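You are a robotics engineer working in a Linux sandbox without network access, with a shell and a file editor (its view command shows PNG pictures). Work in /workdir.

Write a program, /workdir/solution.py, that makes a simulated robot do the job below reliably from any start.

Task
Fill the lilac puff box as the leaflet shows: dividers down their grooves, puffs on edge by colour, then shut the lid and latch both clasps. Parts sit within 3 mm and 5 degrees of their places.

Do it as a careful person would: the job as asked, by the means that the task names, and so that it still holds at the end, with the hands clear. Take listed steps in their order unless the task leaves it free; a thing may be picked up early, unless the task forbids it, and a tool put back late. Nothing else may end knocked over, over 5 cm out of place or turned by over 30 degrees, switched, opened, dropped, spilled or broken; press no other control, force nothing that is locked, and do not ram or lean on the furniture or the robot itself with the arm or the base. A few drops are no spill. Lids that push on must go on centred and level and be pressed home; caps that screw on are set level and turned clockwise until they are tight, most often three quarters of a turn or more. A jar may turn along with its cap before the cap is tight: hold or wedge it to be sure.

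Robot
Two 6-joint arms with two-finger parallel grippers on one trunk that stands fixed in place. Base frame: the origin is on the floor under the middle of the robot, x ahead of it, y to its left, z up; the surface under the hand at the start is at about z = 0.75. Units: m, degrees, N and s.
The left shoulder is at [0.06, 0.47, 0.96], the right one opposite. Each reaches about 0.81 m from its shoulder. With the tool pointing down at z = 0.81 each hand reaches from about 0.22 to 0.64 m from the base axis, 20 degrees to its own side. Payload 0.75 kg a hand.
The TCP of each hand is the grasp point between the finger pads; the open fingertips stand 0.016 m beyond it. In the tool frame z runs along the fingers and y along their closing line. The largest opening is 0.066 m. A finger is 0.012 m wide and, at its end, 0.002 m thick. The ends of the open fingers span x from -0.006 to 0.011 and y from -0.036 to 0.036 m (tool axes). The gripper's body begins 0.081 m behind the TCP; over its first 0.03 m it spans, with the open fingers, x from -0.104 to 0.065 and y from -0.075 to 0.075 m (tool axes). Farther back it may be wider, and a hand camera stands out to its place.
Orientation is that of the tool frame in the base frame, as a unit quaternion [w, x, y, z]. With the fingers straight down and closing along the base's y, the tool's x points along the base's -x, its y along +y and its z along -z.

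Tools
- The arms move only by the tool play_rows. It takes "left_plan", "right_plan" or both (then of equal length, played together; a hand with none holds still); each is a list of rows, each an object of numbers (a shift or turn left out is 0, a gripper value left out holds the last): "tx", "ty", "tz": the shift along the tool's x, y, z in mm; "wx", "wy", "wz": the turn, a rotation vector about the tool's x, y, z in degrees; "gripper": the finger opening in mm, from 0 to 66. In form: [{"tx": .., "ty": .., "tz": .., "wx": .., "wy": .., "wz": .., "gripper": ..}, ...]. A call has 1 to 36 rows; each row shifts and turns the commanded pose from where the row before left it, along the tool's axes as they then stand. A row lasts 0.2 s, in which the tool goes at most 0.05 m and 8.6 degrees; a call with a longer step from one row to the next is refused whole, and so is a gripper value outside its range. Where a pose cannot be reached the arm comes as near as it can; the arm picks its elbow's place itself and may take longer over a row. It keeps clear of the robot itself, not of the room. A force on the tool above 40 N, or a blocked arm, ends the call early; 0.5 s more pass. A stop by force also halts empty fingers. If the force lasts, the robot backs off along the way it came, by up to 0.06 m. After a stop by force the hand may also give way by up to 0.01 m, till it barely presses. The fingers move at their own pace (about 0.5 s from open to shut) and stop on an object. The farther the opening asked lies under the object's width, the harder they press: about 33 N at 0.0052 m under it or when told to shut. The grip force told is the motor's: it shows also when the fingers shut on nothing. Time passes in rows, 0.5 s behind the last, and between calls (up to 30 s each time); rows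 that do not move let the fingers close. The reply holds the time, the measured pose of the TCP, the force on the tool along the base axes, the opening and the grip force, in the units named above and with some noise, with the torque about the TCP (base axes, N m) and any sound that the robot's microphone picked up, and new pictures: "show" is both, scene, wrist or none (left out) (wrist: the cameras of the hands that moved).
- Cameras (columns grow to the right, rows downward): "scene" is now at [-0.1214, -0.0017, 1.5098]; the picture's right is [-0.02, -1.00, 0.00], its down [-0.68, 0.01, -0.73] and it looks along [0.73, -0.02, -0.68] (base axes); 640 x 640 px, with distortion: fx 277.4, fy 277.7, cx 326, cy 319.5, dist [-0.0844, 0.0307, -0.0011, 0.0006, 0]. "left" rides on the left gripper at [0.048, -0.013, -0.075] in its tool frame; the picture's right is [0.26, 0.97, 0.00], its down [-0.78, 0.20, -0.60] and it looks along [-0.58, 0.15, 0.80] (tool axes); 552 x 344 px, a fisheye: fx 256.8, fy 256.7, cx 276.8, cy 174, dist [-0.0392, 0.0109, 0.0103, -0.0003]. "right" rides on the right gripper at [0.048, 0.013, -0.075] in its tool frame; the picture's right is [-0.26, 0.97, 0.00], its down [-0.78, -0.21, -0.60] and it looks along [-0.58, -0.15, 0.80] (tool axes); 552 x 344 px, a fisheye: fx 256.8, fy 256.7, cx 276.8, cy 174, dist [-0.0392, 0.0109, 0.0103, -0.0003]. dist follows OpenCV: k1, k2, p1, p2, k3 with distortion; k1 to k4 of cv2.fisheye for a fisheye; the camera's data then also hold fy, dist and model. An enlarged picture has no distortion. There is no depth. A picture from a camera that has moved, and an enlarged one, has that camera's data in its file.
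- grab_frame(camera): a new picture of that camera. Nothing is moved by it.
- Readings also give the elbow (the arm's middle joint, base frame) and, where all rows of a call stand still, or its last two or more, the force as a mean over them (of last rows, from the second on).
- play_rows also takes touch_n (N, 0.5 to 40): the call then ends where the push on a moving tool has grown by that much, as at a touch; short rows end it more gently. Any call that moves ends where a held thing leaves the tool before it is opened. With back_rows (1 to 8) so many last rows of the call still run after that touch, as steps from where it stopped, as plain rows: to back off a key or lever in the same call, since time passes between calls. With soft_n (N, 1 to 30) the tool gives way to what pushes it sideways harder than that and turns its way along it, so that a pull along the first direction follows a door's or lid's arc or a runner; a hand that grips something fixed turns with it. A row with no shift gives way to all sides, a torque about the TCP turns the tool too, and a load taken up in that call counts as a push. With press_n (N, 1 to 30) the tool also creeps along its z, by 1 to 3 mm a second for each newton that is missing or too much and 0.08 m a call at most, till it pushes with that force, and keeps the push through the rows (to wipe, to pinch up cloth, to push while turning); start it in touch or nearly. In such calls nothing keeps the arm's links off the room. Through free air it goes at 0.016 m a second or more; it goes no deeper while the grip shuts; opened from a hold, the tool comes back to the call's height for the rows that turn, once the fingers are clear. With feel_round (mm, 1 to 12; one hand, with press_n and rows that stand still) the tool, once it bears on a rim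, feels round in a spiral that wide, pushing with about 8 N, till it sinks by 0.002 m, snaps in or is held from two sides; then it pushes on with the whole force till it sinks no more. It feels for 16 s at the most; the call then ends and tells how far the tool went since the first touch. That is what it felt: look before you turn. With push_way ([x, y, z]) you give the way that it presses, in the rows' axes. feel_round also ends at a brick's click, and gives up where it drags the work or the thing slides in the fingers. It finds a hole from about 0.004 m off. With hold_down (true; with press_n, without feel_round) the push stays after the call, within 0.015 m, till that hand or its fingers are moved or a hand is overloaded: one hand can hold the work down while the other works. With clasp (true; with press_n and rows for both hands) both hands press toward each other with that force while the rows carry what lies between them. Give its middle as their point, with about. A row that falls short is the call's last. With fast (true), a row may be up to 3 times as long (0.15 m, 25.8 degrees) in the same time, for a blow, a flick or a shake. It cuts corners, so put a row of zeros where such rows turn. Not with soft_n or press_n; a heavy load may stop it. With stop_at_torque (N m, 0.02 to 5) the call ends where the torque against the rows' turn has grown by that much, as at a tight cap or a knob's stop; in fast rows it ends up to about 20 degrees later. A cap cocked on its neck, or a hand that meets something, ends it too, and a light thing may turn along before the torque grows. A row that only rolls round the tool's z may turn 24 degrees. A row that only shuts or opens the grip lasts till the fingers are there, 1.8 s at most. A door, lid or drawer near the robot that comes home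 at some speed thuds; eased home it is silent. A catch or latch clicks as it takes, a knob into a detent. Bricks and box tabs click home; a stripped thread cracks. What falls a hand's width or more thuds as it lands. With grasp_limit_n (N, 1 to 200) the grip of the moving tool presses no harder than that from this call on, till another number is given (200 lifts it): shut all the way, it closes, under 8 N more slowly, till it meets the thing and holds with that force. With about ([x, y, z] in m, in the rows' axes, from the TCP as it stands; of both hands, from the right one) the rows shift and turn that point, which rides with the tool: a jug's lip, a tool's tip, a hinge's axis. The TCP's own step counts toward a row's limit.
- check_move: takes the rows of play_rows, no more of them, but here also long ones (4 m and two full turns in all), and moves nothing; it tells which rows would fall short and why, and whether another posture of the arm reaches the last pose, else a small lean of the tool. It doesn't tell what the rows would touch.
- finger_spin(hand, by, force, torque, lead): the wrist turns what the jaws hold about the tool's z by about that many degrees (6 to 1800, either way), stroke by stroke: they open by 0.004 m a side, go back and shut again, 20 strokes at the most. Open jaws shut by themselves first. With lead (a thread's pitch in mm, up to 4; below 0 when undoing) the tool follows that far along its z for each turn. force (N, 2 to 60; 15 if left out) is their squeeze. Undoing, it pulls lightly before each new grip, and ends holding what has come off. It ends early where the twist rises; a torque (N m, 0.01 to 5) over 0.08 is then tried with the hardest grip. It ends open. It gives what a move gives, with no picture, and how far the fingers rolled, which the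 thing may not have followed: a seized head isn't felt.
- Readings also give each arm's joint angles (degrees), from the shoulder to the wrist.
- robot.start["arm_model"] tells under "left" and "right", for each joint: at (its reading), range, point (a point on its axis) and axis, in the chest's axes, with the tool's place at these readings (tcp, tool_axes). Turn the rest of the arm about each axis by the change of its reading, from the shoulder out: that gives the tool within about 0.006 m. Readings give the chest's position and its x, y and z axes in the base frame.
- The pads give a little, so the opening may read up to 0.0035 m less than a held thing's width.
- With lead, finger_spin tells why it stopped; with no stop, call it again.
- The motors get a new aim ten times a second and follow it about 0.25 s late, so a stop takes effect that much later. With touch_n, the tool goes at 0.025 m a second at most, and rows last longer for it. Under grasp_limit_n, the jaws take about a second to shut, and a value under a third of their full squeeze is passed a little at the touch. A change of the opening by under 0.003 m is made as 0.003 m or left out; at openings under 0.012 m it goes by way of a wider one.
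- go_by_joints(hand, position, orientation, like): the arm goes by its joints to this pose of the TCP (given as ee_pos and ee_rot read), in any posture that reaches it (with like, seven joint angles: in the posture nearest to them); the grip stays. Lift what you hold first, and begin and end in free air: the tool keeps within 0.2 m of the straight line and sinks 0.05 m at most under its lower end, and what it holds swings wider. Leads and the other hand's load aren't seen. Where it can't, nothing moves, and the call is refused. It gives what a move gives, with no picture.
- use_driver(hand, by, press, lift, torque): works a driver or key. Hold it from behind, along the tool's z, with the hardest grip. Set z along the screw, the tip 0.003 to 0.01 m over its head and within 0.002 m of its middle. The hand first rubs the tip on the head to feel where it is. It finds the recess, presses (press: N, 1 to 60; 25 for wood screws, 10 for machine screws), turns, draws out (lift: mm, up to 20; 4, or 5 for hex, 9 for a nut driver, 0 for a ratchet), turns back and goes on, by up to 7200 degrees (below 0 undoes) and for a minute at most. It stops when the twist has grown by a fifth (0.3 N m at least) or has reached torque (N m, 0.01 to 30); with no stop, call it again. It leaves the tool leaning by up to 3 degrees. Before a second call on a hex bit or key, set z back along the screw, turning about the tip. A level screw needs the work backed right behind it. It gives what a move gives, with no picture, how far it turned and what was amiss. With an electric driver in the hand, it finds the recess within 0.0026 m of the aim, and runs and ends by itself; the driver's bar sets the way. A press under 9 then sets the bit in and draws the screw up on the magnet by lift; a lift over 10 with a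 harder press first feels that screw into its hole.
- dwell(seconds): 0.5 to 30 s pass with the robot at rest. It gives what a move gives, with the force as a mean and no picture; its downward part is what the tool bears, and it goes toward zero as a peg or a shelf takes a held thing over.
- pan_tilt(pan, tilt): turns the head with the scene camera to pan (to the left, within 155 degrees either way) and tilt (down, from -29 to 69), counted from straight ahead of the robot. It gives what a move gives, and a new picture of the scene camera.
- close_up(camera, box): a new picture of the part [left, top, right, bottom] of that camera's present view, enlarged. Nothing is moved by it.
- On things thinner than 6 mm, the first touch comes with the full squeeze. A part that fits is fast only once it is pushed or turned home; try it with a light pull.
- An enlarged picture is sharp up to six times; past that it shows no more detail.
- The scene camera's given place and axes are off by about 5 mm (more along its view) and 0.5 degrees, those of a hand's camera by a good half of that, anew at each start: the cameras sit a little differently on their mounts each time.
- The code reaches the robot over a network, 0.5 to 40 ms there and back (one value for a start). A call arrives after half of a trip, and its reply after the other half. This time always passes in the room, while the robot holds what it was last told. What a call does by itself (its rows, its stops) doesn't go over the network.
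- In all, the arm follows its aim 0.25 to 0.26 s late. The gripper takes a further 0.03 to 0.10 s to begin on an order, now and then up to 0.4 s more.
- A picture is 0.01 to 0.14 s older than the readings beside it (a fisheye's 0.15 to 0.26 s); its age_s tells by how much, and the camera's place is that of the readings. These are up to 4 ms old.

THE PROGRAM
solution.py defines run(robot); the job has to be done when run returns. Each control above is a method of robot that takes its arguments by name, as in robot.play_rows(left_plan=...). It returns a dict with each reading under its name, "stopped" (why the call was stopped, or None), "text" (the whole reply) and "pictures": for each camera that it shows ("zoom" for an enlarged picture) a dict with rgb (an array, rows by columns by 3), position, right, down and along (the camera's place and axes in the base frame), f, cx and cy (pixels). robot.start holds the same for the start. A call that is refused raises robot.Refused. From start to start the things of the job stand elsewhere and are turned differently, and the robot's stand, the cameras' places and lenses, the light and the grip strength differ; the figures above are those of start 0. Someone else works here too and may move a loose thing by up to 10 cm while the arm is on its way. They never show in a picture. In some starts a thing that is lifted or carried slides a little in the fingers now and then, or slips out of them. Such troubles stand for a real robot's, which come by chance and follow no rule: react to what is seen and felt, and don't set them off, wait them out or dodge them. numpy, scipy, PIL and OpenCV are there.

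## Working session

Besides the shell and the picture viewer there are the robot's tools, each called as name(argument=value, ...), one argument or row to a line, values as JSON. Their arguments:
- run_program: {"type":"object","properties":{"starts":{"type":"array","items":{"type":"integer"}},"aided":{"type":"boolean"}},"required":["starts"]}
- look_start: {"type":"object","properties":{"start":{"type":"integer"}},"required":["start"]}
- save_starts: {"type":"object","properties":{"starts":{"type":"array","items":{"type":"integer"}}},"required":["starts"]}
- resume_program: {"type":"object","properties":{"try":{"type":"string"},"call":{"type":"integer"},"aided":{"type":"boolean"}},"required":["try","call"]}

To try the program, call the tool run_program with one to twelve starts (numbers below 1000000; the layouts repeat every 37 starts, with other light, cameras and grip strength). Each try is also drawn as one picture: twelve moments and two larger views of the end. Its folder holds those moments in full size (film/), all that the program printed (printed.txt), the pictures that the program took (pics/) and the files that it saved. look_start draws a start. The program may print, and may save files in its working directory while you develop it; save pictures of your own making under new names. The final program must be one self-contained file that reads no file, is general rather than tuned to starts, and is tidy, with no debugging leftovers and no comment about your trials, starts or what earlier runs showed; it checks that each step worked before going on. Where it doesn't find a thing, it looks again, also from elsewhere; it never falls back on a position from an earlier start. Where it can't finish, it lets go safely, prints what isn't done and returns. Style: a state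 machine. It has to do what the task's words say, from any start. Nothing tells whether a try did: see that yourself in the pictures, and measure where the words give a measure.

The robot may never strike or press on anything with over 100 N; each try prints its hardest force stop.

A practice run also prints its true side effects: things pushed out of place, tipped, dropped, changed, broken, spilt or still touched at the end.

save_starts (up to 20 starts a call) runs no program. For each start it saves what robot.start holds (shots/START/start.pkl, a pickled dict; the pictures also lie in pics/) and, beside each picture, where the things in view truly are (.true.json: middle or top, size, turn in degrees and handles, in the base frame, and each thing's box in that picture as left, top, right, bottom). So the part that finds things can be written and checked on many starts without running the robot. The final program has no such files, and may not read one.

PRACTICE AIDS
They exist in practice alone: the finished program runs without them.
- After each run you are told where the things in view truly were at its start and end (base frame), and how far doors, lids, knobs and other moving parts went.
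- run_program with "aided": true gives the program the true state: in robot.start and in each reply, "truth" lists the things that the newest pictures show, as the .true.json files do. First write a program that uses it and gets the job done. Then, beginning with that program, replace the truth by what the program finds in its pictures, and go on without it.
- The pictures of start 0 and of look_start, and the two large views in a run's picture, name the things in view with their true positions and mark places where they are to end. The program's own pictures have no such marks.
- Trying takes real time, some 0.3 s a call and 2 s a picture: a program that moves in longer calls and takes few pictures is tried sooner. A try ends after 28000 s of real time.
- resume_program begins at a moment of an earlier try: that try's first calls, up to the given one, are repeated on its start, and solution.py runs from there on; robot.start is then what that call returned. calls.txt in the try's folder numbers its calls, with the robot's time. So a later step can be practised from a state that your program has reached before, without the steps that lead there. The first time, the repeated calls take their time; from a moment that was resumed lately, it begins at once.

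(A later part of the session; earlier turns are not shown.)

```bash
cd /workdir && cat src/arm.py
```

```text
# ---------------------------------------------------------------- one arm

STILL = {'tx': 0.0}
RIM_SQUEEZE = 10


class Trouble(Exception):
    """A step did not work out; the text says what was seen."""


class Strayed(Trouble):
    """A part is not where it should be; place is where it was last known."""

    def __init__(self, part, place, how):
        super().__init__('the %s %s' % (part.name, how))
        self.part, self.place = part, place


def quaternion_pose(position, q):
    return pose(Rot.from_quat([q[1], q[2], q[3], q[0]]).as_matrix(), position)


def row_of(move):
    values = np.r_[1000 * move[:3, 3], np.degrees(to_vec(move)[3:])]
    return dict(zip(('tx', 'ty', 'tz', 'wx', 'wy', 'wz'), map(float, values)))


def nominal_mount(name):
    s = SIDE[name]
    along = unit([-0.5768, 0.1527 * s, 0.8025])
    right = unit([0.2562 * s, 0.9666, 0.0])
    right = unit(right - along * (right @ along))
    return pose(np.column_stack([right, np.cross(along, right), along]), [0.0483, -0.0128 * s, -0.0742])


def lead(q, sense):
    """How far the command has to lie ahead of joints that move in the given sense, for weight and friction."""
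    load = 1.6 * (UPPER_ARM[0] * np.cos(q[1]) + UPPER_ARM[1] * np.sin(q[1])) + FOREARM * np.sin(q[1] + q[2]) - 0.4
    sag = np.array([0, -0.8 - 1.7 * load, -0.5, 0, -0.05, 0])
    return np.radians(sag + sense * np.array([0.25, 0.53 + load, 0.37, 0.11, 0.08, 0.24]))


def with_lead(goal, start):
    return goal + lead(goal, np.clip((goal - start) / np.radians(0.06), -1, 1))


class Arm:
    """Keeps the commanded joints and the calibration of one arm."""

    def __init__(self, robot, name):
        self.robot, self.name = robot, name
        self.mount = nominal_mount(name)
        self.base, self.offset, self.offsets, self.clicks = np.eye(4), np.zeros(6), {}, 0
        self.cast = self.part = self.held = None
        self.by_rim = False
        self.lens = View(robot.start['pictures'][name])
        self.read(robot.start)
        self.lose_track()

    def lose_track(self):
        self.command = self.q + lead(self.q, 0)
        self.unsure = np.full(6, np.radians(1.0) ** 2)

    def keep_track(self, start, last):
        """Corrects the reckoned command by where the joints have come to rest; last began the move's final leg."""
        moved = self.q - last
        stuck = np.abs(moved) < np.radians(0.2)
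        ahead = np.clip(self.command - self.q, lead(self.q, -1), lead(self.q, 1))
        ahead = np.where(stuck, ahead, lead(self.q, np.sign(moved)))
        self.unsure += np.radians(0.03) ** 2 + (0.004 * np.abs(self.q - start).max()) ** 2
        gain = self.unsure / (self.unsure + np.radians(np.where(stuck, 0.3, 0.17)) ** 2)
        self.command = self.command + gain * (self.q + ahead - self.command)
        self.unsure *= 1 - gain * ~stuck

    def read(self, reply):
        n = self.name
        self.reply = reply
        self.clicks += 'click' in str(reply.get('heard'))
        self.width = reply[n + '_gripper_width']
        self.force = np.array(reply.get(n + '_mean force', reply[n + '_force']), float)
        q = np.radians(np.array(reply[n + '_joint angles'], float)[[0, 1, 3, 4, 5, 6]])
        q[[0, 3, 5]] *= -SIDE[n]
        turned = quaternion_pose((0, 0, 0), reply[n + '_ee_rot'])

        def misfit(q):
            T = forward(n, q)
            elbow = shoulder(n) + rot('z', np.degrees(q[0])) @ rot('y', np.degrees(q[1])) @ [UPPER_ARM[0], 0, UPPER_ARM[1]]
            return np.r_[T[:3, 3] - reply[n + '_ee_pos'], elbow - reply[n + '_elbow'], 0.05 * to_vec(inv(turned) @ T)[3:]]

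        r, J = slopes(misfit, q)
        self.q = q - np.linalg.solve(J.T @ J + 0.06 ** 2 * np.eye(6), J.T @ r)

    @property
    def tool(self):
        """Where the tool truly is, as far as the pictures have shown."""
        return self.tool_at(self.q)

    def tool_at(self, q):
        return self.base @ forward(self.name, q + self.offset)

    def reach(self, T):
        return wrist_reach(self.name, inv(self.base) @ T)

    def strain(self, *poses):
        return max(strain_of(self.name, inv(self.base) @ T) for T in poses)

    def joints_for(self, T):
        q = inverse(self.name, inv(self.base) @ T)
        if self.reach(T) > 0.603 or np.any(q < JOINT_LOW) or np.any(q > JOINT_HIGH):
            raise Trouble('the %s arm cannot reach %s' % (self.name, T[:3, 3].round(3)))
        return q - self.offset

    def rows_to(self, joints, step, spin=6.0):
        """Rows that lead the command through the given joint angles."""
        rows, q0 = [], self.command
        for q1 in joints:
            n = 1
            while True:
                path = [forward(self.name, q0 + (q1 - q0) * k / n) for k in range(n + 1)]
                moves = np.array([to_vec(inv(a) @ b) for a, b in zip(path, path[1:])])
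                excess = max(np.linalg.norm(moves[:, :3], axis=1).max() / step,
                             np.degrees(np.linalg.norm(moves[:, 3:], axis=1).max()) / spin)
                if excess <= 1:
                    break
                n = max(n + 1, int(n * excess))
            rows += [row_of(from_vec(move)) for move in moves]
            q0 = q1
        return rows

    def send(self, rows, **options):
        """Plays rows; a stop or an emptied grip is a trouble."""
        self.read(self.robot.play_rows(**{self.name + '_plan': rows}, **options))
        stopped = self.reply['stopped']
        if stopped:
            self.wait(0.5)
            self.lose_track()
        self.check_hold()
        if stopped:
            raise Trouble('the %s arm was stopped: %s' % (self.name, stopped))

    def wait(self, seconds):
        self.read(self.robot.dwell(seconds=seconds))

    def check_hold(self):
        if self.part and self.width < (WIDE if self.by_rim else self.part.thinnest):
            part, self.part = self.part, None
            raise Strayed(part, self.tool @ self.held, 'has left the fingers')

    def play(self, path, step, spin):
        """Leads the joints along a path that begins where they are."""
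        commands = [with_lead(path[1], path[0]) - path[1] + path[0]] + [with_lead(b, a) for a, b in zip(path, path[1:])]
        rows = self.rows_to(commands, step, spin) + [STILL] * 2
        for k in range(0, len(rows), 36):
            self.send(rows[k:k + 36])
        self.command = commands[-1]
        self.keep_track(path[0], path[-2])

    def travel(self, *poses):
        """A quick move by the joints through free air, with its middle lifted where it would sag."""
        path = [self.q]
        for goal in map(self.joints_for, poses):
            first, middle, last = (self.tool_at(q) @ TIP for q in (path[-1], (path[-1] + goal) / 2, goal))
            sag = min(first[2, 3], last[2, 3]) - middle[2, 3]
            if sag > 0.005:
                with suppress(Trouble):
                    path.append(self.joints_for(shift(z=sag) @ middle @ inv(TIP)))
            path.append(goal)
        self.play(path, 0.04, 8.0)

    def glide(self, *goals, step=0.01):
        """A slow move in straight lines."""
        path, start = [self.q], self.tool
        for goal in goals:
            way = to_vec(inv(start) @ goal)
            count = int(np.ceil(max(np.linalg.norm(way[:3]) / 0.025, np.linalg.norm(way[3:]) / 0.1, 1e-3)))
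            path += [self.joints_for(start @ from_vec(way * k / count)) for k in range(1, count + 1)]
            start = goal
        self.play(path, step, 4.0)

    def rise(self, height):
        """Takes the fingertips straight up to a height over the table, drawing in where the reach ends."""
        goal = shift(z=TABLE + height - (self.tool @ TIP)[2, 3]) @ self.tool
        if goal[2, 3] > self.tool[2, 3] + 0.005:
            while self.reach(goal) > 0.597:
                goal = pose(p=0.002 * unit(shoulder(self.name) - goal[:3, 3])) @ goal
            self.glide(goal, step=0.02)

    def off_by(self, goal):
        """How far the fingertips, or the part that they hold, are from a goal; height counts less."""
        point = self.held if self.part else TIP
        way = ((self.tool @ point)[:3, 3] - (goal @ point)[:3, 3]) * [1, 1, 0.4]
        return float(np.hypot(np.linalg.norm(way), 0.03 * np.linalg.norm(to_vec(inv(self.tool) @ goal)[3:])))

    def settle(self, goal, within, tries=4):
        """Closes in on a goal; tells whether the hand got near enough."""
        for _ in range(tries):
            if self.off_by(goal) < within:
                break
            self.glide(goal)
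        return self.off_by(goal) < within

    def ease(self, *rows, **options):
        """Takes the strain off the joints, so that they stay at rest through the rows that follow."""
        eased = self.q + lead(self.q, 0)
        self.send(self.rows_to([eased], 0.04, 8.0) + list(rows), **options)
        self.command = eased

    def grip(self, opening, **options):
        self.ease({'gripper': 1000.0 * opening}, **options)

    def take(self, part, place):
        """Shuts the fingers on the faces of a part that stands at a place; tells whether they hold it."""
        self.grip(0.0, grasp_limit_n=200)
        if part.thinnest <= self.width <= part.thickest:
            held = inv(self.tool) @ place
            self.part, self.by_rim = part, False
            self.held = pose(rot('y', np.degrees(np.arctan2(held[0, 2], held[2, 2]))), held[:3, 3] * [1, 0, 1])
            if isinstance(part, Puff):
                part.squash = self.width / (2 * PUFF_SHAPE[2])
        return self.part is not None

    def take_by_rim(self, part, place):
        """Shuts the fingers lightly across a part; its held frame then has x along their closing line."""
        self.grip(0.0, grasp_limit_n=RIM_SQUEEZE)
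        if WIDE < self.width < 0.057:
            held = inv(self.tool) @ place
            axis = unit(held[:3, 1] * [1, 0, 1])
            self.part, self.by_rim = part, True
            self.held = pose(np.column_stack([(0, 1, 0), axis, np.cross((0, 1, 0), axis)]), held[:3, 3] * [1, 0, 1])
        return self.part is not None

    def release(self, opening):
        self.part = None
        self.grip(opening)

    def picture(self, half=0.95, down=-0.55, right=0.0):
        """An undistorted picture round a direction of the hand's camera."""
        ends = self.lens.pixels([[right - half, down, 1], [right + half, down, 1]])
        row = np.clip(ends[:, 1].mean(), 8, self.lens.h - 8)
        box = [max(ends[0, 0], 0), row - 6, min(ends[1, 0], self.lens.w), row + 6]
        reply = self.robot.close_up(camera=self.name, box=[int(round(v)) for v in box])
        return View(reply['pictures']['zoom'], self.cast)

    def picture_of(self, T, half):
        x, y, z = (inv(self.tool @ self.mount) @ T)[:3, 3]
        return self.picture(half, *np.clip(np.array([y, x]) / max(z, 0.03), -0.7, 0.7))

    def calibrate(self, view):
        """Finds the camera's place on the hand from the fingertips' outline."""
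        def edges(view, T, reach):
            return find_steps(view, -view.grey, T, finger_lines(inv(T)[:3, 3], self.width), reach, 0.08)

        nominal = nominal_mount(self.name)
        fit = Fit(view, edges, lambda x: inv(nominal @ from_vec(x)), np.repeat([0.003, 0.005], 3), 24)
        if fit.share > 0.7:
            self.mount = inv(fit.T)
        return fit.share > 0.7

    def head_for(self, thing):
        """Takes up the joint errors that were last seen at a thing."""
        self.offset = self.offsets.get(thing.name, self.offset)

    def locate(self, thing, view, wide=False):
        """Fits a thing on the table and this arm's joint errors to a picture; tells whether it fitted.
        The errors turn the hand by some degrees, but hardly shift it: at first sight the base takes up that shift."""
        def base(x):
            return self.base if self.offsets else pose(p=(self.tool - self.tool_at(self.q + x[:6]))[:3, 3] * [1, 1, 0])

        def place(x):
            return inv(base(x) @ forward(self.name, self.q + self.offset + x[:6]) @ self.mount) @ thing.pose @ planar(x[6:])

        doubt = (0.15, 0.5) if thing.name in self.offsets else (0.3, 1.2) if self.offsets else (0.3, 3.0)
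        sigma = np.r_[np.radians(np.repeat(doubt, 3)), (0.012, 0.012, 0.04) if wide else (0.003, 0.003, 0.01)]
        start = search(view, thing, place, sigma, 4000)[0] if wide else None
        fit = Fit(view, thing.edges, place, sigma, np.ceil((0.13 if wide else 0.08) * view.f[0]), start)
        if fit.share < (0.45 if wide else 0.38) or fit.count < (40 if wide else 20):
            return False
        if self.cast is None:
            self.cast = view.white
        self.base = base(fit.x)
        self.offset = self.offsets[thing.name] = self.offset + fit.x[:6]
        thing.pose = thing.pose @ planar(fit.x[6:])
        if isinstance(thing, Box):
            view.box = fit.T
        return True

    def inspect(self, view):
        """Fits the pose of the held part to a picture; tells whether it fitted."""
        part = self.part
        pads = pose(p=inv(self.held)[:3, 3] * [1, 0, 1]) @ shift(z=-0.009)
        for scale, share in ((1, 0.6), (3.5, 0.66)):
            fit = Fit(view, part.edges, lambda x: inv(self.mount) @ self.held @ pads @ form(part, x) @ inv(pads),
                      part.play * scale, np.ceil(0.04 * scale * view.f[0]))
            if fit.share >= share and fit.count >= 15:
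                self.held = self.held @ pads @ from_vec(fit.x) @ inv(pads)
                part.play = part.later_play
                return True
        return False

    def spot(self, part, guesses, view, sigma, wide=None):
        """The pose of a part that fits a picture best, sought near some guesses, or as wide round them; or None."""
        seen = inv(self.tool @ self.mount)
        if wide is not None:
            guesses = roam(view, seen, part, guesses, wide)
        best, most = None, 0.45
        for guess in guesses:
            fit = Fit(view, part.edges, lambda x: seen @ guess @ form(part, x), sigma,
                      np.ceil(2.5 * sigma[:3].max() / max((seen @ guess)[2, 3], 0.05) * view.f[0] + 3))
            if fit.share > most and fit.count >= 15:
                best, most = guess @ from_vec(fit.x), fit.share
        return best
```

```bash
cd /workdir && cat src/things.py
```

```text
# ---------------------------------------------------------------- the things, in their own frames

TABLE = 0.75
GROOVES = [0.088, 0.044, 0.0, -0.044, -0.088]
SEAT_HEIGHT = 0.031
RIM_HEIGHT = 0.058
CLASPS = [0.075, -0.075]
PUFF_RADIUS = 0.027
PUFF_TINTS = {'brown': (0.40, -0.21), 'purple': (0.28, 0.64), 'pink': (0.73, 0.23),
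              'yellow': (0.20, -1.27), 'green': (-0.60, -0.44), 'blue': (-0.50, 0.30)}
RIBBON_WIDTH = 26
FACET = 22.5
LEAFLET_ORDER = ['brown', 'purple', 'pink', 'yellow', 'green', 'blue']
PLACES = [(colour, 0.11 - 0.044 * k + side) for k, colour in enumerate(LEAFLET_ORDER) for side in (0.0088, -0.0088)]
HINGE = shift(0.053, 0, 0.0582)
WIDE = 0.04


def edge_points(a, b, inward, spacing):
    side = line_points(a, b, spacing)
    return np.hstack([side, np.tile(inward, (len(side), 1))])


def frame_lines(half_x, half_y, z, gap, spacing):
    """The four straight sides of a level rectangle, with inward directions."""
    sides = [((s * half_x, gap - half_y, z), (s * half_x, half_y - gap, z), (-s, 0, 0)) for s in (-1, 1)]
    sides += [((gap - half_x, s * half_y, z), (half_x - gap, s * half_y, z), (0, -s, 0)) for s in (-1, 1)]
    return np.vstack([edge_points(*side, spacing) for side in sides])


def moved_lines(T, lines):
    return np.hstack([apply(T, lines[:, :3])] + [lines[:, k:k + 3] @ T[:3, :3].T for k in range(3, lines.shape[1], 3)])


def lid_pose(angle):
    return HINGE @ turn('y', angle) @ inv(HINGE)


def stepped_outline(eye, steps):
    """The outline of a stack of slabs; steps are (half x, half y, z) of their edges."""
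    lines = []
    for axis, s in ((0, -1), (0, 1), (1, -1), (1, 1)):
        step = max(steps, key=lambda e: (e[axis] - s * eye[axis]) / (eye[2] - e[2]))
        a, b, inward = np.array(step, float), np.array(step, float), np.zeros(3)
        a[axis] = b[axis] = s * step[axis]
        b[1 - axis] -= 0.004
        a[1 - axis] = -b[1 - axis]
        inward[axis] = -s
        lines.append(edge_points(a, b, inward, 0.006))
    return np.vstack(lines)


def hull_lines(eye, corners, spacing):
    """The outline of a convex body as the eye sees it, with inward directions."""
    rays = unit(corners - eye)
    axes = np.linalg.svd(rays.mean(0)[None])[2]
    seen = rays @ axes[1:].T / np.maximum(rays @ unit(rays.mean(0)), 0.05)[:, None]
    hull = corners[cv2.convexHull(seen.astype(np.float32), returnPoints=False)[:, 0]]
    lines = np.vstack([line_points(a, b, spacing) for a, b in zip(hull, np.roll(hull, -1, 0))])
    return np.hstack([lines, unit(corners.mean(0) - lines[:, :3])])


def corners_of(xs, ys, zs):
    return np.array([(x, y, z) for x in xs for y in ys for z in zs], float)


def band_lines(eye, centre, count=48):
    """The part of a puff's dark band that faces the eye; the puff's axis is y."""
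    a = np.linspace(0, 2 * np.pi, count, endpoint=False)
    out = np.column_stack([np.cos(a), 0 * a, np.sin(a)])
    points = centre + PUFF_RADIUS * out
    lines = np.hstack([points, np.column_stack([-np.sin(a), 0 * a, np.cos(a)])])
    return lines[np.sum(unit(eye - points) * out, 1) > 0.4]


PUFF_SHAPE = (0.0222, 0.0045, 0.008)


def puff_outline(eye, count=56):
    """Points, directions and inward normals of a puff's outline as the eye sees it."""
    flat, round_, half = PUFF_SHAPE
    sight = unit(-eye)
    u = unit(np.cross(sight, [1e-3, 1, 0]))
    a = np.linspace(0, 2 * np.pi, 720, endpoint=False)[:, None]
    across = np.cos(a) * u + np.sin(a) * np.cross(sight, u)
    n = across
    for _ in range(4):
        stretched = n * [round_, half, round_]
        points = flat * unit(n * [1, 0, 1] + 1e-9) + unit(stretched) * [round_, half, round_]
        size = np.sum(points * across, 1) / (np.linalg.norm(eye) + points @ sight)
        n = unit(across - size[:, None] * sight)
    seen = (points - eye) / ((points - eye) @ sight)[:, None]
    run = np.r_[0, np.cumsum(np.linalg.norm(np.diff(seen, axis=0), axis=1))]
    run = run / run[-1] + 1.5 * a[:, 0] / (2 * np.pi)
    at = np.linspace(0, run[-1], count, endpoint=False)
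    points, n = (np.column_stack([np.interp(at, run, c) for c in v.T]) for v in (points, n))
    return np.hstack([points, unit(np.cross(n, points - eye)), -n])


def in_sight(points, eye):
    """Which points, in the box's frame, are not hidden behind a wall or a divider."""
    inside = np.all(np.abs(points) < (0.049, 0.133, RIM_HEIGHT), 1)
    passing = points + (eye - points) * (RIM_HEIGHT - points[:, 2:]) / (eye[2] - points[:, 2:])
    middle = (np.floor(points[:, 1] / 0.044) + 0.5) * 0.044
    return ~inside | (np.abs(passing[:, 0]) < 0.0462) & (np.abs(passing[:, 1] - middle) < 0.0205)


def form(part, x):
    """A part's small move by six numbers, and the change of its thickness by a seventh."""
    return from_vec(x) @ np.diag([1, part.squash + x[6], 1, 1])


class Divider:
    """A plate that the hand's camera sees almost edge on: its first picture, taken at a known depth, tells how
    it lies between the pads, and later ones how it has slid in their plane."""
    name = 'divider'
    thinnest, thickest, squash = 0.0005, 0.004, 0.95
    play = np.r_[0.002, 0.0005, 0.00002, np.radians([0.7, 0.7, 0.5]), 0.15]
    later_play = np.r_[0.002, 0.00002, 0.002, np.radians([0.02, 2, 0.02]), 0.1]
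    half = np.array([0.0465, 0.00115, 0.027])

    def edges(self, view, T, reach):
        eye, (x, y, z) = inv(T)[:3, 3], self.half
        s = np.sign(eye[1])
        sides = [((0.005 - x, d, z), (x - 0.005, d, z), 0.003) for d in (-y, y)]
        sides += [((0.002 - x, s * y, -z), (x - 0.002, s * y, -z), 0.003)]
        for end in (-x, x):
            sides.append(((end, s * y, 0.002 - z), (end, s * y, z - 0.005), 0.002))
            if eye[0] / end > 1.1:
                sides.append(((end, -s * y, 0.002 - z), (end, -s * y, z - 0.005), 0.002))
                sides.append(((end, -y / 3, -z), (end, y / 3, -z), 0.0002))
        lines = np.vstack([line_points(*side) for side in sides])
        return find_steps(view, np.dstack([3 * view.tint, view.shade]), T, lines, reach, 0.04)


class Puff:
    """A foam disc whose axis is y; a grip makes it thinner."""
    thinnest, thickest = 0.005, 0.018
    play = later_play = np.r_[0.002, 0.0007, 0.002, np.radians([1.5, 0.01, 1.5]), 0.1]
    stances = [turn('z', yaw) @ turn('x', lean) for lean, step in ((0, 30), (30, 45), (60, 72), (90, 360))
               for yaw in range(0, 360 if lean else 180, step)]

    def __init__(self, colour):
        self.colour, self.name, self.squash = colour, colour + ' puff', 0.97

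    def likeness(self, view):
        if self.colour not in view.likenesses:
            want = np.float32(PUFF_TINTS[self.colour])
            size = np.linalg.norm(want)
            along, across = view.hue @ want / size, view.hue @ (want[::-1] * np.float32([1, -1])) / size
            view.likenesses[self.colour] = (np.minimum(along, size) - np.minimum(np.abs(across), 0.5)) / size
        return view.likenesses[self.colour]

    def colouring(self, view):
        return np.clip(self.likeness(view), 0, 1)

    def patch(self, eye):
        return patch_of(puff_outline(eye), 0.0015)

    def edges(self, view, T, reach):
        eye = np.linalg.inv(T)[:3, 3]
        rows = find_steps(view, self.likeness(view), T, puff_outline(eye), reach, 0.05)
        band = band_lines(eye, np.zeros(3), 72)
        if len(band):
            rows = np.vstack([rows, find_ridges(view, view.darkness, T, band, 0.002, reach, 0.08)])
        if view.box is not None:
            rows = rows[in_sight(apply(inv(view.box) @ T, rows[:, :3]), inv(view.box)[:3, 3])]
        return rows

    def blank(self, view, T):
        """Leaves a known puff of this colour out of all later fits to a picture."""
        if T[2, 3] > 0.04:
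            outline = view.pixels(apply(T, 1.03 * puff_outline(inv(T)[:3, 3])[:, :3]))
            cv2.fillConvexPoly(self.likeness(view), np.rint(outline).astype(np.int32), float('nan'))

    def patches(self, view, camera):
        """Frames at a height near the table where patches of this colour and about this size show."""
        coloured = cv2.morphologyEx((self.colouring(view) > 0.62).astype(np.uint8), cv2.MORPH_OPEN, np.ones((3, 3), np.uint8))
        coloured = cv2.morphologyEx(coloured, cv2.MORPH_CLOSE, np.ones((9, 9), np.uint8))
        stats, middles = (a[1:] for a in cv2.connectedComponentsWithStats(coloured)[2:])
        rays = view.rays(middles) @ camera[:3, :3].T
        depths = (TABLE + 0.04 - camera[2, 3]) / np.minimum(rays[:, 2], -1e-3)
        areas = stats[:, cv2.CC_STAT_AREA] * (depths / view.f[0]) ** 2
        return [pose(p=camera[:3, 3] + d * ray) for d, ray, area in zip(depths, rays, areas) if 0.0002 < area < 0.008 and d < 1.3]

    @staticmethod
    def height(P):
        """How far the middle of a puff at P is above its lowest point."""
        return PUFF_SHAPE[2] + (PUFF_RADIUS - PUFF_SHAPE[2]) * np.hypot(P[0, 1], P[1, 1])

    @staticmethod
    def gap(points):
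        flat, round_, half = PUFF_SHAPE
        section = np.stack([np.hypot(points[..., 0], points[..., 2]), points[..., 1]], -1)
        return gap_to_block(section, (flat, half - round_)) - round_

    @staticmethod
    def grips(P, count=1000):
        """Random ways to take a puff at P by its faces or its rim: opening, tool poses and how poorly each holds."""
        axis = P[:3, 1]
        for opening in (0.018, 0.022, 0.028, 0.06, 0.066):
            u, by_rim = RANDOM.uniform(-1, 1, (4, count, 1)), opening > WIDE
            across = np.cos(np.pi * u[0]) * P[:3, 0] + np.sin(np.pi * u[0]) * P[:3, 2] if by_rim else np.sign(u[0]) * axis
            along = downward(across, 45 * u[1])
            out = (0.0065 + 0.0065 * u[2] if by_rim else 0.0195 + 0.0035 * u[2]) * (along - axis * (along @ axis)[:, None])
            slack = 0.35 * (opening - 2 * (PUFF_RADIUS if by_rim else PUFF_SHAPE[2]))
            poor = 8 + np.sum((out / 0.008) ** 2, 1) if by_rim else u[2, :, 0] ** 2
            yield opening, tool_poses(across, along, P[:3, 3] - out + 0.004 * along + slack * u[3] * across), poor

    def ribbon(self, view, T):
        """The angle about the axis at which the ribbon breaks the dark band, or None."""
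        eye = inv(T)[:3, 3]
        angles = np.degrees(np.arctan2(eye[0], eye[2])) + np.arange(-52, 45, 0.5)
        a, y = np.radians(angles), np.array([[-0.55], [-0.4], [0.4], [0.55], [-0.1], [0.0], [0.1]])
        r = PUFF_SHAPE[0] + PUFF_SHAPE[1] * np.sqrt(1 - y * y)
        rim = np.dstack([r * np.sin(a), PUFF_SHAPE[2] * self.squash * y + 0 * a, r * np.cos(a)])
        strip = -sample(view.darkness, view.pixels(apply(T, rim)))
        plain = np.nan_to_num(0.5 - np.clip((strip[:4].mean(0) - strip[4:].mean(0)) / 0.45, 0, 1))
        scores = np.convolve(plain, np.ones(2 * RIBBON_WIDTH + 1))
        return angles[0] + (scores.argmax() - RIBBON_WIDTH) / 2 if scores.max() > 3 else None


def downward(across, tilts):
    """Directions square to the given ones, tilted away from the steepest."""
    level = unit(np.cross(across, [1e-4, 0, 1]))
    return np.cos(np.radians(tilts)) * np.cross(across, level) + np.sin(np.radians(tilts)) * level


def tool_poses(across, along, tips):
    T = np.tile(np.eye(4), (len(tips), 1, 1))
    T[:, :3] = np.stack([np.cross(across, along), across, along, tips], -1)
    return T @ inv(TIP)


def patch_of(outline, margin):
    """Points just inside and just outside an outline, with their signs."""
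    points = [outline[::3, :3] + d * margin * outline[::3, 6:9] for d in (1, 3, -1, -3)]
    return np.vstack(points), np.repeat([1, 1, -1, -1], len(points[0])) / (2 * len(points[0]))


def finger_lines(eye, opening):
    """The outline of both fingertips in the tool frame, with inward directions."""
    lines = []
    for s in (-1, 1):
        y = s * (opening / 2 - 0.00013)
        near, far = np.array([0.0088, y + s * 0.0017, 0.0164]), np.array([-0.0012, y, 0.0164])
        pieces = [(near, near + 0.026 * np.array([0.189, s * 0.459, -1]), (-1, 0, 0))]
        if s * (y - eye[1]) > 0.004:
            pieces += [(far, far + 0.026 * np.array([-0.354, s * 0.097, -1]), (0, s, 0)),
                       (far + [0.001, 0, 0], far + [0.009, 0, 0], (0, s, 0))]
        lines += [edge_points(a, b, inward, np.linalg.norm(b - a) / 12)[1:] for a, b, inward in pieces]
    return np.vstack(lines)


class Box:
    name = 'box'
    turns = range(-75, 76, 15)

    def __init__(self):
        self.pose = self.home = None
        self.lid, self.dividers, self.puffs, self.latched = 180.0, set(), {}, set()
        rim, lid_rim = frame_lines(0.0489, 0.13315, 0.0565, 0.007, 0.004), frame_lines(0.0489, 0.1332, 0.06015, 0.007, 0.007)
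        self.rim, self.lid_rim = (lines[self.plain(lines)] for lines in (rim, lid_rim))
        self.ribs = np.vstack([line_points((x, y + d, 0.005), (x, y + d, 0.045), 0.007)
                               for x in (-0.0446, 0.0446) for y in GROOVES for d in (-0.003, 0.003)])

    @staticmethod
    def plain(lines):
        """Which points of a rim are clear of the catches and the hinges."""
        x, y = lines[:, 0], np.abs(lines[:, 1])
        catch = (x < -0.048) & (np.abs(y - 0.075) < 0.016)
        hinge = (x > 0.048) & ((y < 0.012) | (np.abs(y - 0.096) < 0.012))
        return ~catch & ~hinge

    def colouring(self, view):
        return np.clip(view.lilac / 0.09, 0, 1) * (np.abs(view.tint[..., 0] - 0.05) < 0.15)

    def patch(self, eye):
        body = stepped_outline(eye, [(0.05, 0.134, 0.0), (0.05, 0.134, 0.058)])
        if self.lid > 150:
            lid = stepped_outline(eye - [0.106, 0, 0], [(0.05, 0.134, 0.047), (0.05, 0.134, 0.058)])
            body = np.vstack([body[body[:, 6] >= 0], moved_lines(shift(0.106), lid[lid[:, 6] <= 0])])
        return patch_of(body, 0.006)

    def edges(self, view, T, reach):
        return (self.open_edges if self.lid else self.shut_edges)(view, T, reach)

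    def gap(self, points):
        """Signed distances from the open box, its lid, its ribs and its dividers."""
        def shell(x, floor):
            return np.maximum(gap_to_block(points - (x, 0, 0), (0.0506, 0.135, RIM_HEIGHT)),
                              -gap_to_block(points - (x, 0, 1 + floor), (0.0472, 0.1315, 1)))

        k = np.abs(points[..., 1:2] - GROOVES).argmin(-1)
        near = np.abs(points - np.take(GROOVES, k)[..., None] * (0, 1, 0))
        dividers = np.where(np.isin(k, list(self.dividers)), gap_to_block(near, (0.0465, 0.00115, RIM_HEIGHT)), 1)
        return np.min([shell(0, 0.004), shell(0.106, 0.048), dividers, gap_to_block(near - (0.045, 0, 0), (0.002, 0.004, 0.05))], 0)

    def divider_offset(self, view, camera, k):
        """How far from its seat a divider's top edge shows to a camera that stands beside it, or None."""
        T = inv(camera) @ self.pose
        eye = inv(T)[:3, 3]
        y = GROOVES[k] + np.sign(GROOVES[k] - eye[1]) * Divider.half[1]
        top = edge_points((-0.04, y, RIM_HEIGHT), (0.04, y, RIM_HEIGHT), (0, eye[1] - y, 0), 0.003)
        reach = np.ceil(0.0045 * view.f[0] / np.linalg.norm(top[:, :3].mean(0) - eye))
        found = best_peaks(find_steps(view, -view.lilac, T, top, reach, 0.02))
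        rays = view.rays(found[found[:, 7] > 0, 3:5]) @ T[:3, :3]
        offsets = eye[1] + rays[:, 1] * (RIM_HEIGHT - eye[2]) / rays[:, 2] - y
        return float(np.percentile(np.abs(offsets), 60)) if len(offsets) >= 8 else None

    def clasp_front(self, view, camera, y):
        """How far out from the box's middle a yellow clasp stands, or None if none shows."""
        C = inv(self.pose) @ camera
        rays = view.rays(np.argwhere((view.hue[..., 1] < -0.5) & (view.grey > 0.2))[:, ::-1]) @ C[:3, :3].T
        points = C[:3, 3] + rays * (0.046 - C[2, 3]) / rays[:, 2:]
        out = -points[(np.abs(points[:, 1] - y) < 0.009) & (np.abs(points[:, 0] + 0.075) < 0.025), 0]
        return float(np.percentile(out, 99)) if len(out) > 100 else None

    def shut_edges(self, view, T, reach):
        corners = np.vstack([corners_of((-x, x), (-y, y), (z,)) for x, y, z in (
            (0.0506, 0.131, 0), (0.048, 0.1338, 0), (0.0502, 0.1325, 0.0715), (0.0475, 0.1353, 0.0715))])
        bead = edge_points((-0.0472, -0.12, 0.0694), (-0.0472, 0.12, 0.0694), (-1, 0, 0), 0.005)
        plain = np.where(view.hue[..., 1] < -0.5, np.float32('nan'), view.shade)
        return np.vstack([find_steps(view, view.plastic, T, hull_lines(inv(T)[:3, 3], corners, 0.005), reach, 0.02),
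                          find_steps(view, plain, T, bead, reach, 0.04), *self.divider_tops(view, T, reach)])

    def divider_tops(self, view, T, reach):
        tops = [line_points((-0.036, GROOVES[k], RIM_HEIGHT), (0.036, GROOVES[k], RIM_HEIGHT), 0.012) for k in self.dividers]
        return [find_ridges(view, view.shade, T, np.vstack(tops), 0.0023, reach, 0.06)] if tops else []

    def open_edges(self, view, T, reach):
        eye = inv(T)[:3, 3]
        outside = np.sum((eye - self.rim[:, :3]) * -self.rim[:, 6:9], 1)
        grazing = np.abs(outside) < 0.25 * (eye[2] - 0.0565)
        lines = np.vstack([self.rim[~grazing], moved_lines(lid_pose(self.lid), self.lid_rim)])
        found = [find_ridges(view, view.plastic, T, lines, 0.0035, reach, 0.015)]
        if grazing.any():
            clean = self.rim[grazing]
            clean[:, 6:9] *= np.where(outside[grazing] > 0, -1, 1)[:, None]
            clean[:, :3] -= 0.00183 * clean[:, 6:9]
            found.append(find_steps(view, view.plastic, T, clean, reach, 0.012))
        sight = np.abs(eye - self.ribs[:, :3])
        ribs = self.ribs[(sight[:, 1] < 0.7 * sight[:, 0]) & (sight[:, 0] > 0.3 * sight[:, 2])]
        if len(ribs) and view.f[0] / np.linalg.norm(eye) > 1200:
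            found.append(find_ridges(view, view.plastic, T, ribs, 0.0018, reach, 0.012))
        return np.vstack(found + self.divider_tops(view, T, reach))


class Stand:
    """A stepped wooden plate with slots."""
    turns = range(-75, 91, 15)

    def __init__(self):
        self.pose, self.full = None, set(range(len(self.slots)))

    def colouring(self, view):
        strength = np.linalg.norm(view.tint, axis=2)
        return np.clip(np.maximum(view.wood / 0.25, strength / 0.2 - 1.5), 0, 1)

    def patch(self, eye):
        return patch_of(stepped_outline(eye, self.steps), 0.005)

    def gap(self, points):
        return np.min([gap_to_block(points, step) for step in self.steps[1:]], 0)

    def edges(self, view, T, reach):
        plate = find_steps(view, view.wood, T, stepped_outline(inv(T)[:3, 3], self.steps), reach, 0.05)
        return np.vstack([plate, self.contents(view, T, reach)]) if self.full else plate


class Rack(Stand):
    name = 'rack'
    steps = [(0.0695, 0.1093, 0.0), (0.0695, 0.1093, 0.008), (0.0595, 0.098, 0.02)]
    slots = [np.array([0.0, y, 0.035]) for y in (0.076, 0.038, 0.0, -0.038, -0.076)]

    def contents(self, view, T, reach):
        tops = [line_points(self.slots[k] + [-0.042, 0, 0.027], self.slots[k] + [0.042, 0, 0.027], 0.006)
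                for k in self.full]
        return find_ridges(view, view.shade, T, np.vstack(tops), 0.002, reach, 0.06)


class Tray(Stand):
    name = 'tray'
    steps = [(0.1215, 0.1092, 0.0), (0.1215, 0.1092, 0.008), (0.1115, 0.099, 0.02)]
    slots = [np.array([x, y, 0.035]) for x in (-0.08, 0.0, 0.08) for y in (0.078, 0.026, -0.026, -0.078)]
    colours = None

    def contents(self, view, T, reach):
        bands = np.vstack([band_lines(inv(T)[:3, 3], self.slots[k], 36) for k in self.full])
        return find_ridges(view, -view.shade, T, bands[bands[:, 2] > 0.025], 0.003, reach, 0.08)

    def sort_colours(self, view, camera):
        """Tells each slot's colour from a picture of the full tray, two puffs to a colour."""
        T = inv(camera) @ self.pose
        tints = []
        for slot in self.slots:
            band = band_lines(inv(T)[:3, 3], slot)[:, :3]
            rim = band[band[:, 2] > 0.035]
            uv = view.pixels(apply(T, np.vstack([rim + [0, d, 0] for d in (-0.004, 0.004)])))
            seen = sample(view.tint, uv[None])[0]
            seen = seen[np.isfinite(seen[:, 0])]
            tints.append(np.median(seen, 0) if len(seen) > 3 else (np.nan, np.nan))
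        wanted = np.array([PUFF_TINTS[colour] for colour, _ in PLACES])
        cost = np.nan_to_num(np.linalg.norm(np.array(tints)[:, None] - wanted, axis=2), nan=0.5)
        self.colours = [PLACES[k][0] for k in linear_sum_assignment(cost)[1]]


def planar(x):
    return flat_pose(x[0], x[1], 0, np.degrees(x[2]))


def find_on_table(view, thing, others):
    """The thing's pose on the table, away from others, from a picture of the head camera; or None."""
    xs, ys = np.arange(0.1, 0.8, 0.01), np.arange(-0.7, 0.7, 0.01)
    grid = np.dstack(np.meshgrid(xs, ys, indexing='ij') + (np.full((len(xs), len(ys)), TABLE + 0.02),))
    amount = cv2.GaussianBlur(np.nan_to_num(sample(thing.colouring(view), view.project(grid))), (0, 0), 5)
    for other in others:
        amount[np.linalg.norm(grid - other.pose[:3, 3], axis=2) < 0.15] = 0
    if thing.pose is not None:
        amount[np.linalg.norm(grid - thing.pose[:3, 3], axis=2) > 0.18] = 0
    trials = []
    for _ in range(3 if thing.pose is None else 1):
        centre = grid[np.unravel_index(amount.argmax(), amount.shape)]
        amount[np.linalg.norm(grid - centre, axis=2) < 0.17] = 0
        for yaw in thing.turns:
            seed = flat_pose(centre[0], centre[1], TABLE, yaw)
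            x, score = search(view, thing, lambda x: inv(view.T) @ seed @ planar(x), np.array([0.04, 0.03, 0.1]), 500)
            trials.append((score, seed @ planar(x)))
    best = None
    for score, seed in sorted(trials, key=lambda t: -t[0])[:4]:
        fit = Fit(view, thing.edges, lambda x: inv(view.T) @ seed @ planar(x) @ shift(z=x[3]),
                  np.array([0.01, 0.01, 0.05, 0.002]), 8)
        if score > 0.45 and fit.share > 0.2 and (best is None or fit.count > best[0]):
            best = fit.count, seed @ planar(fit.x)
```

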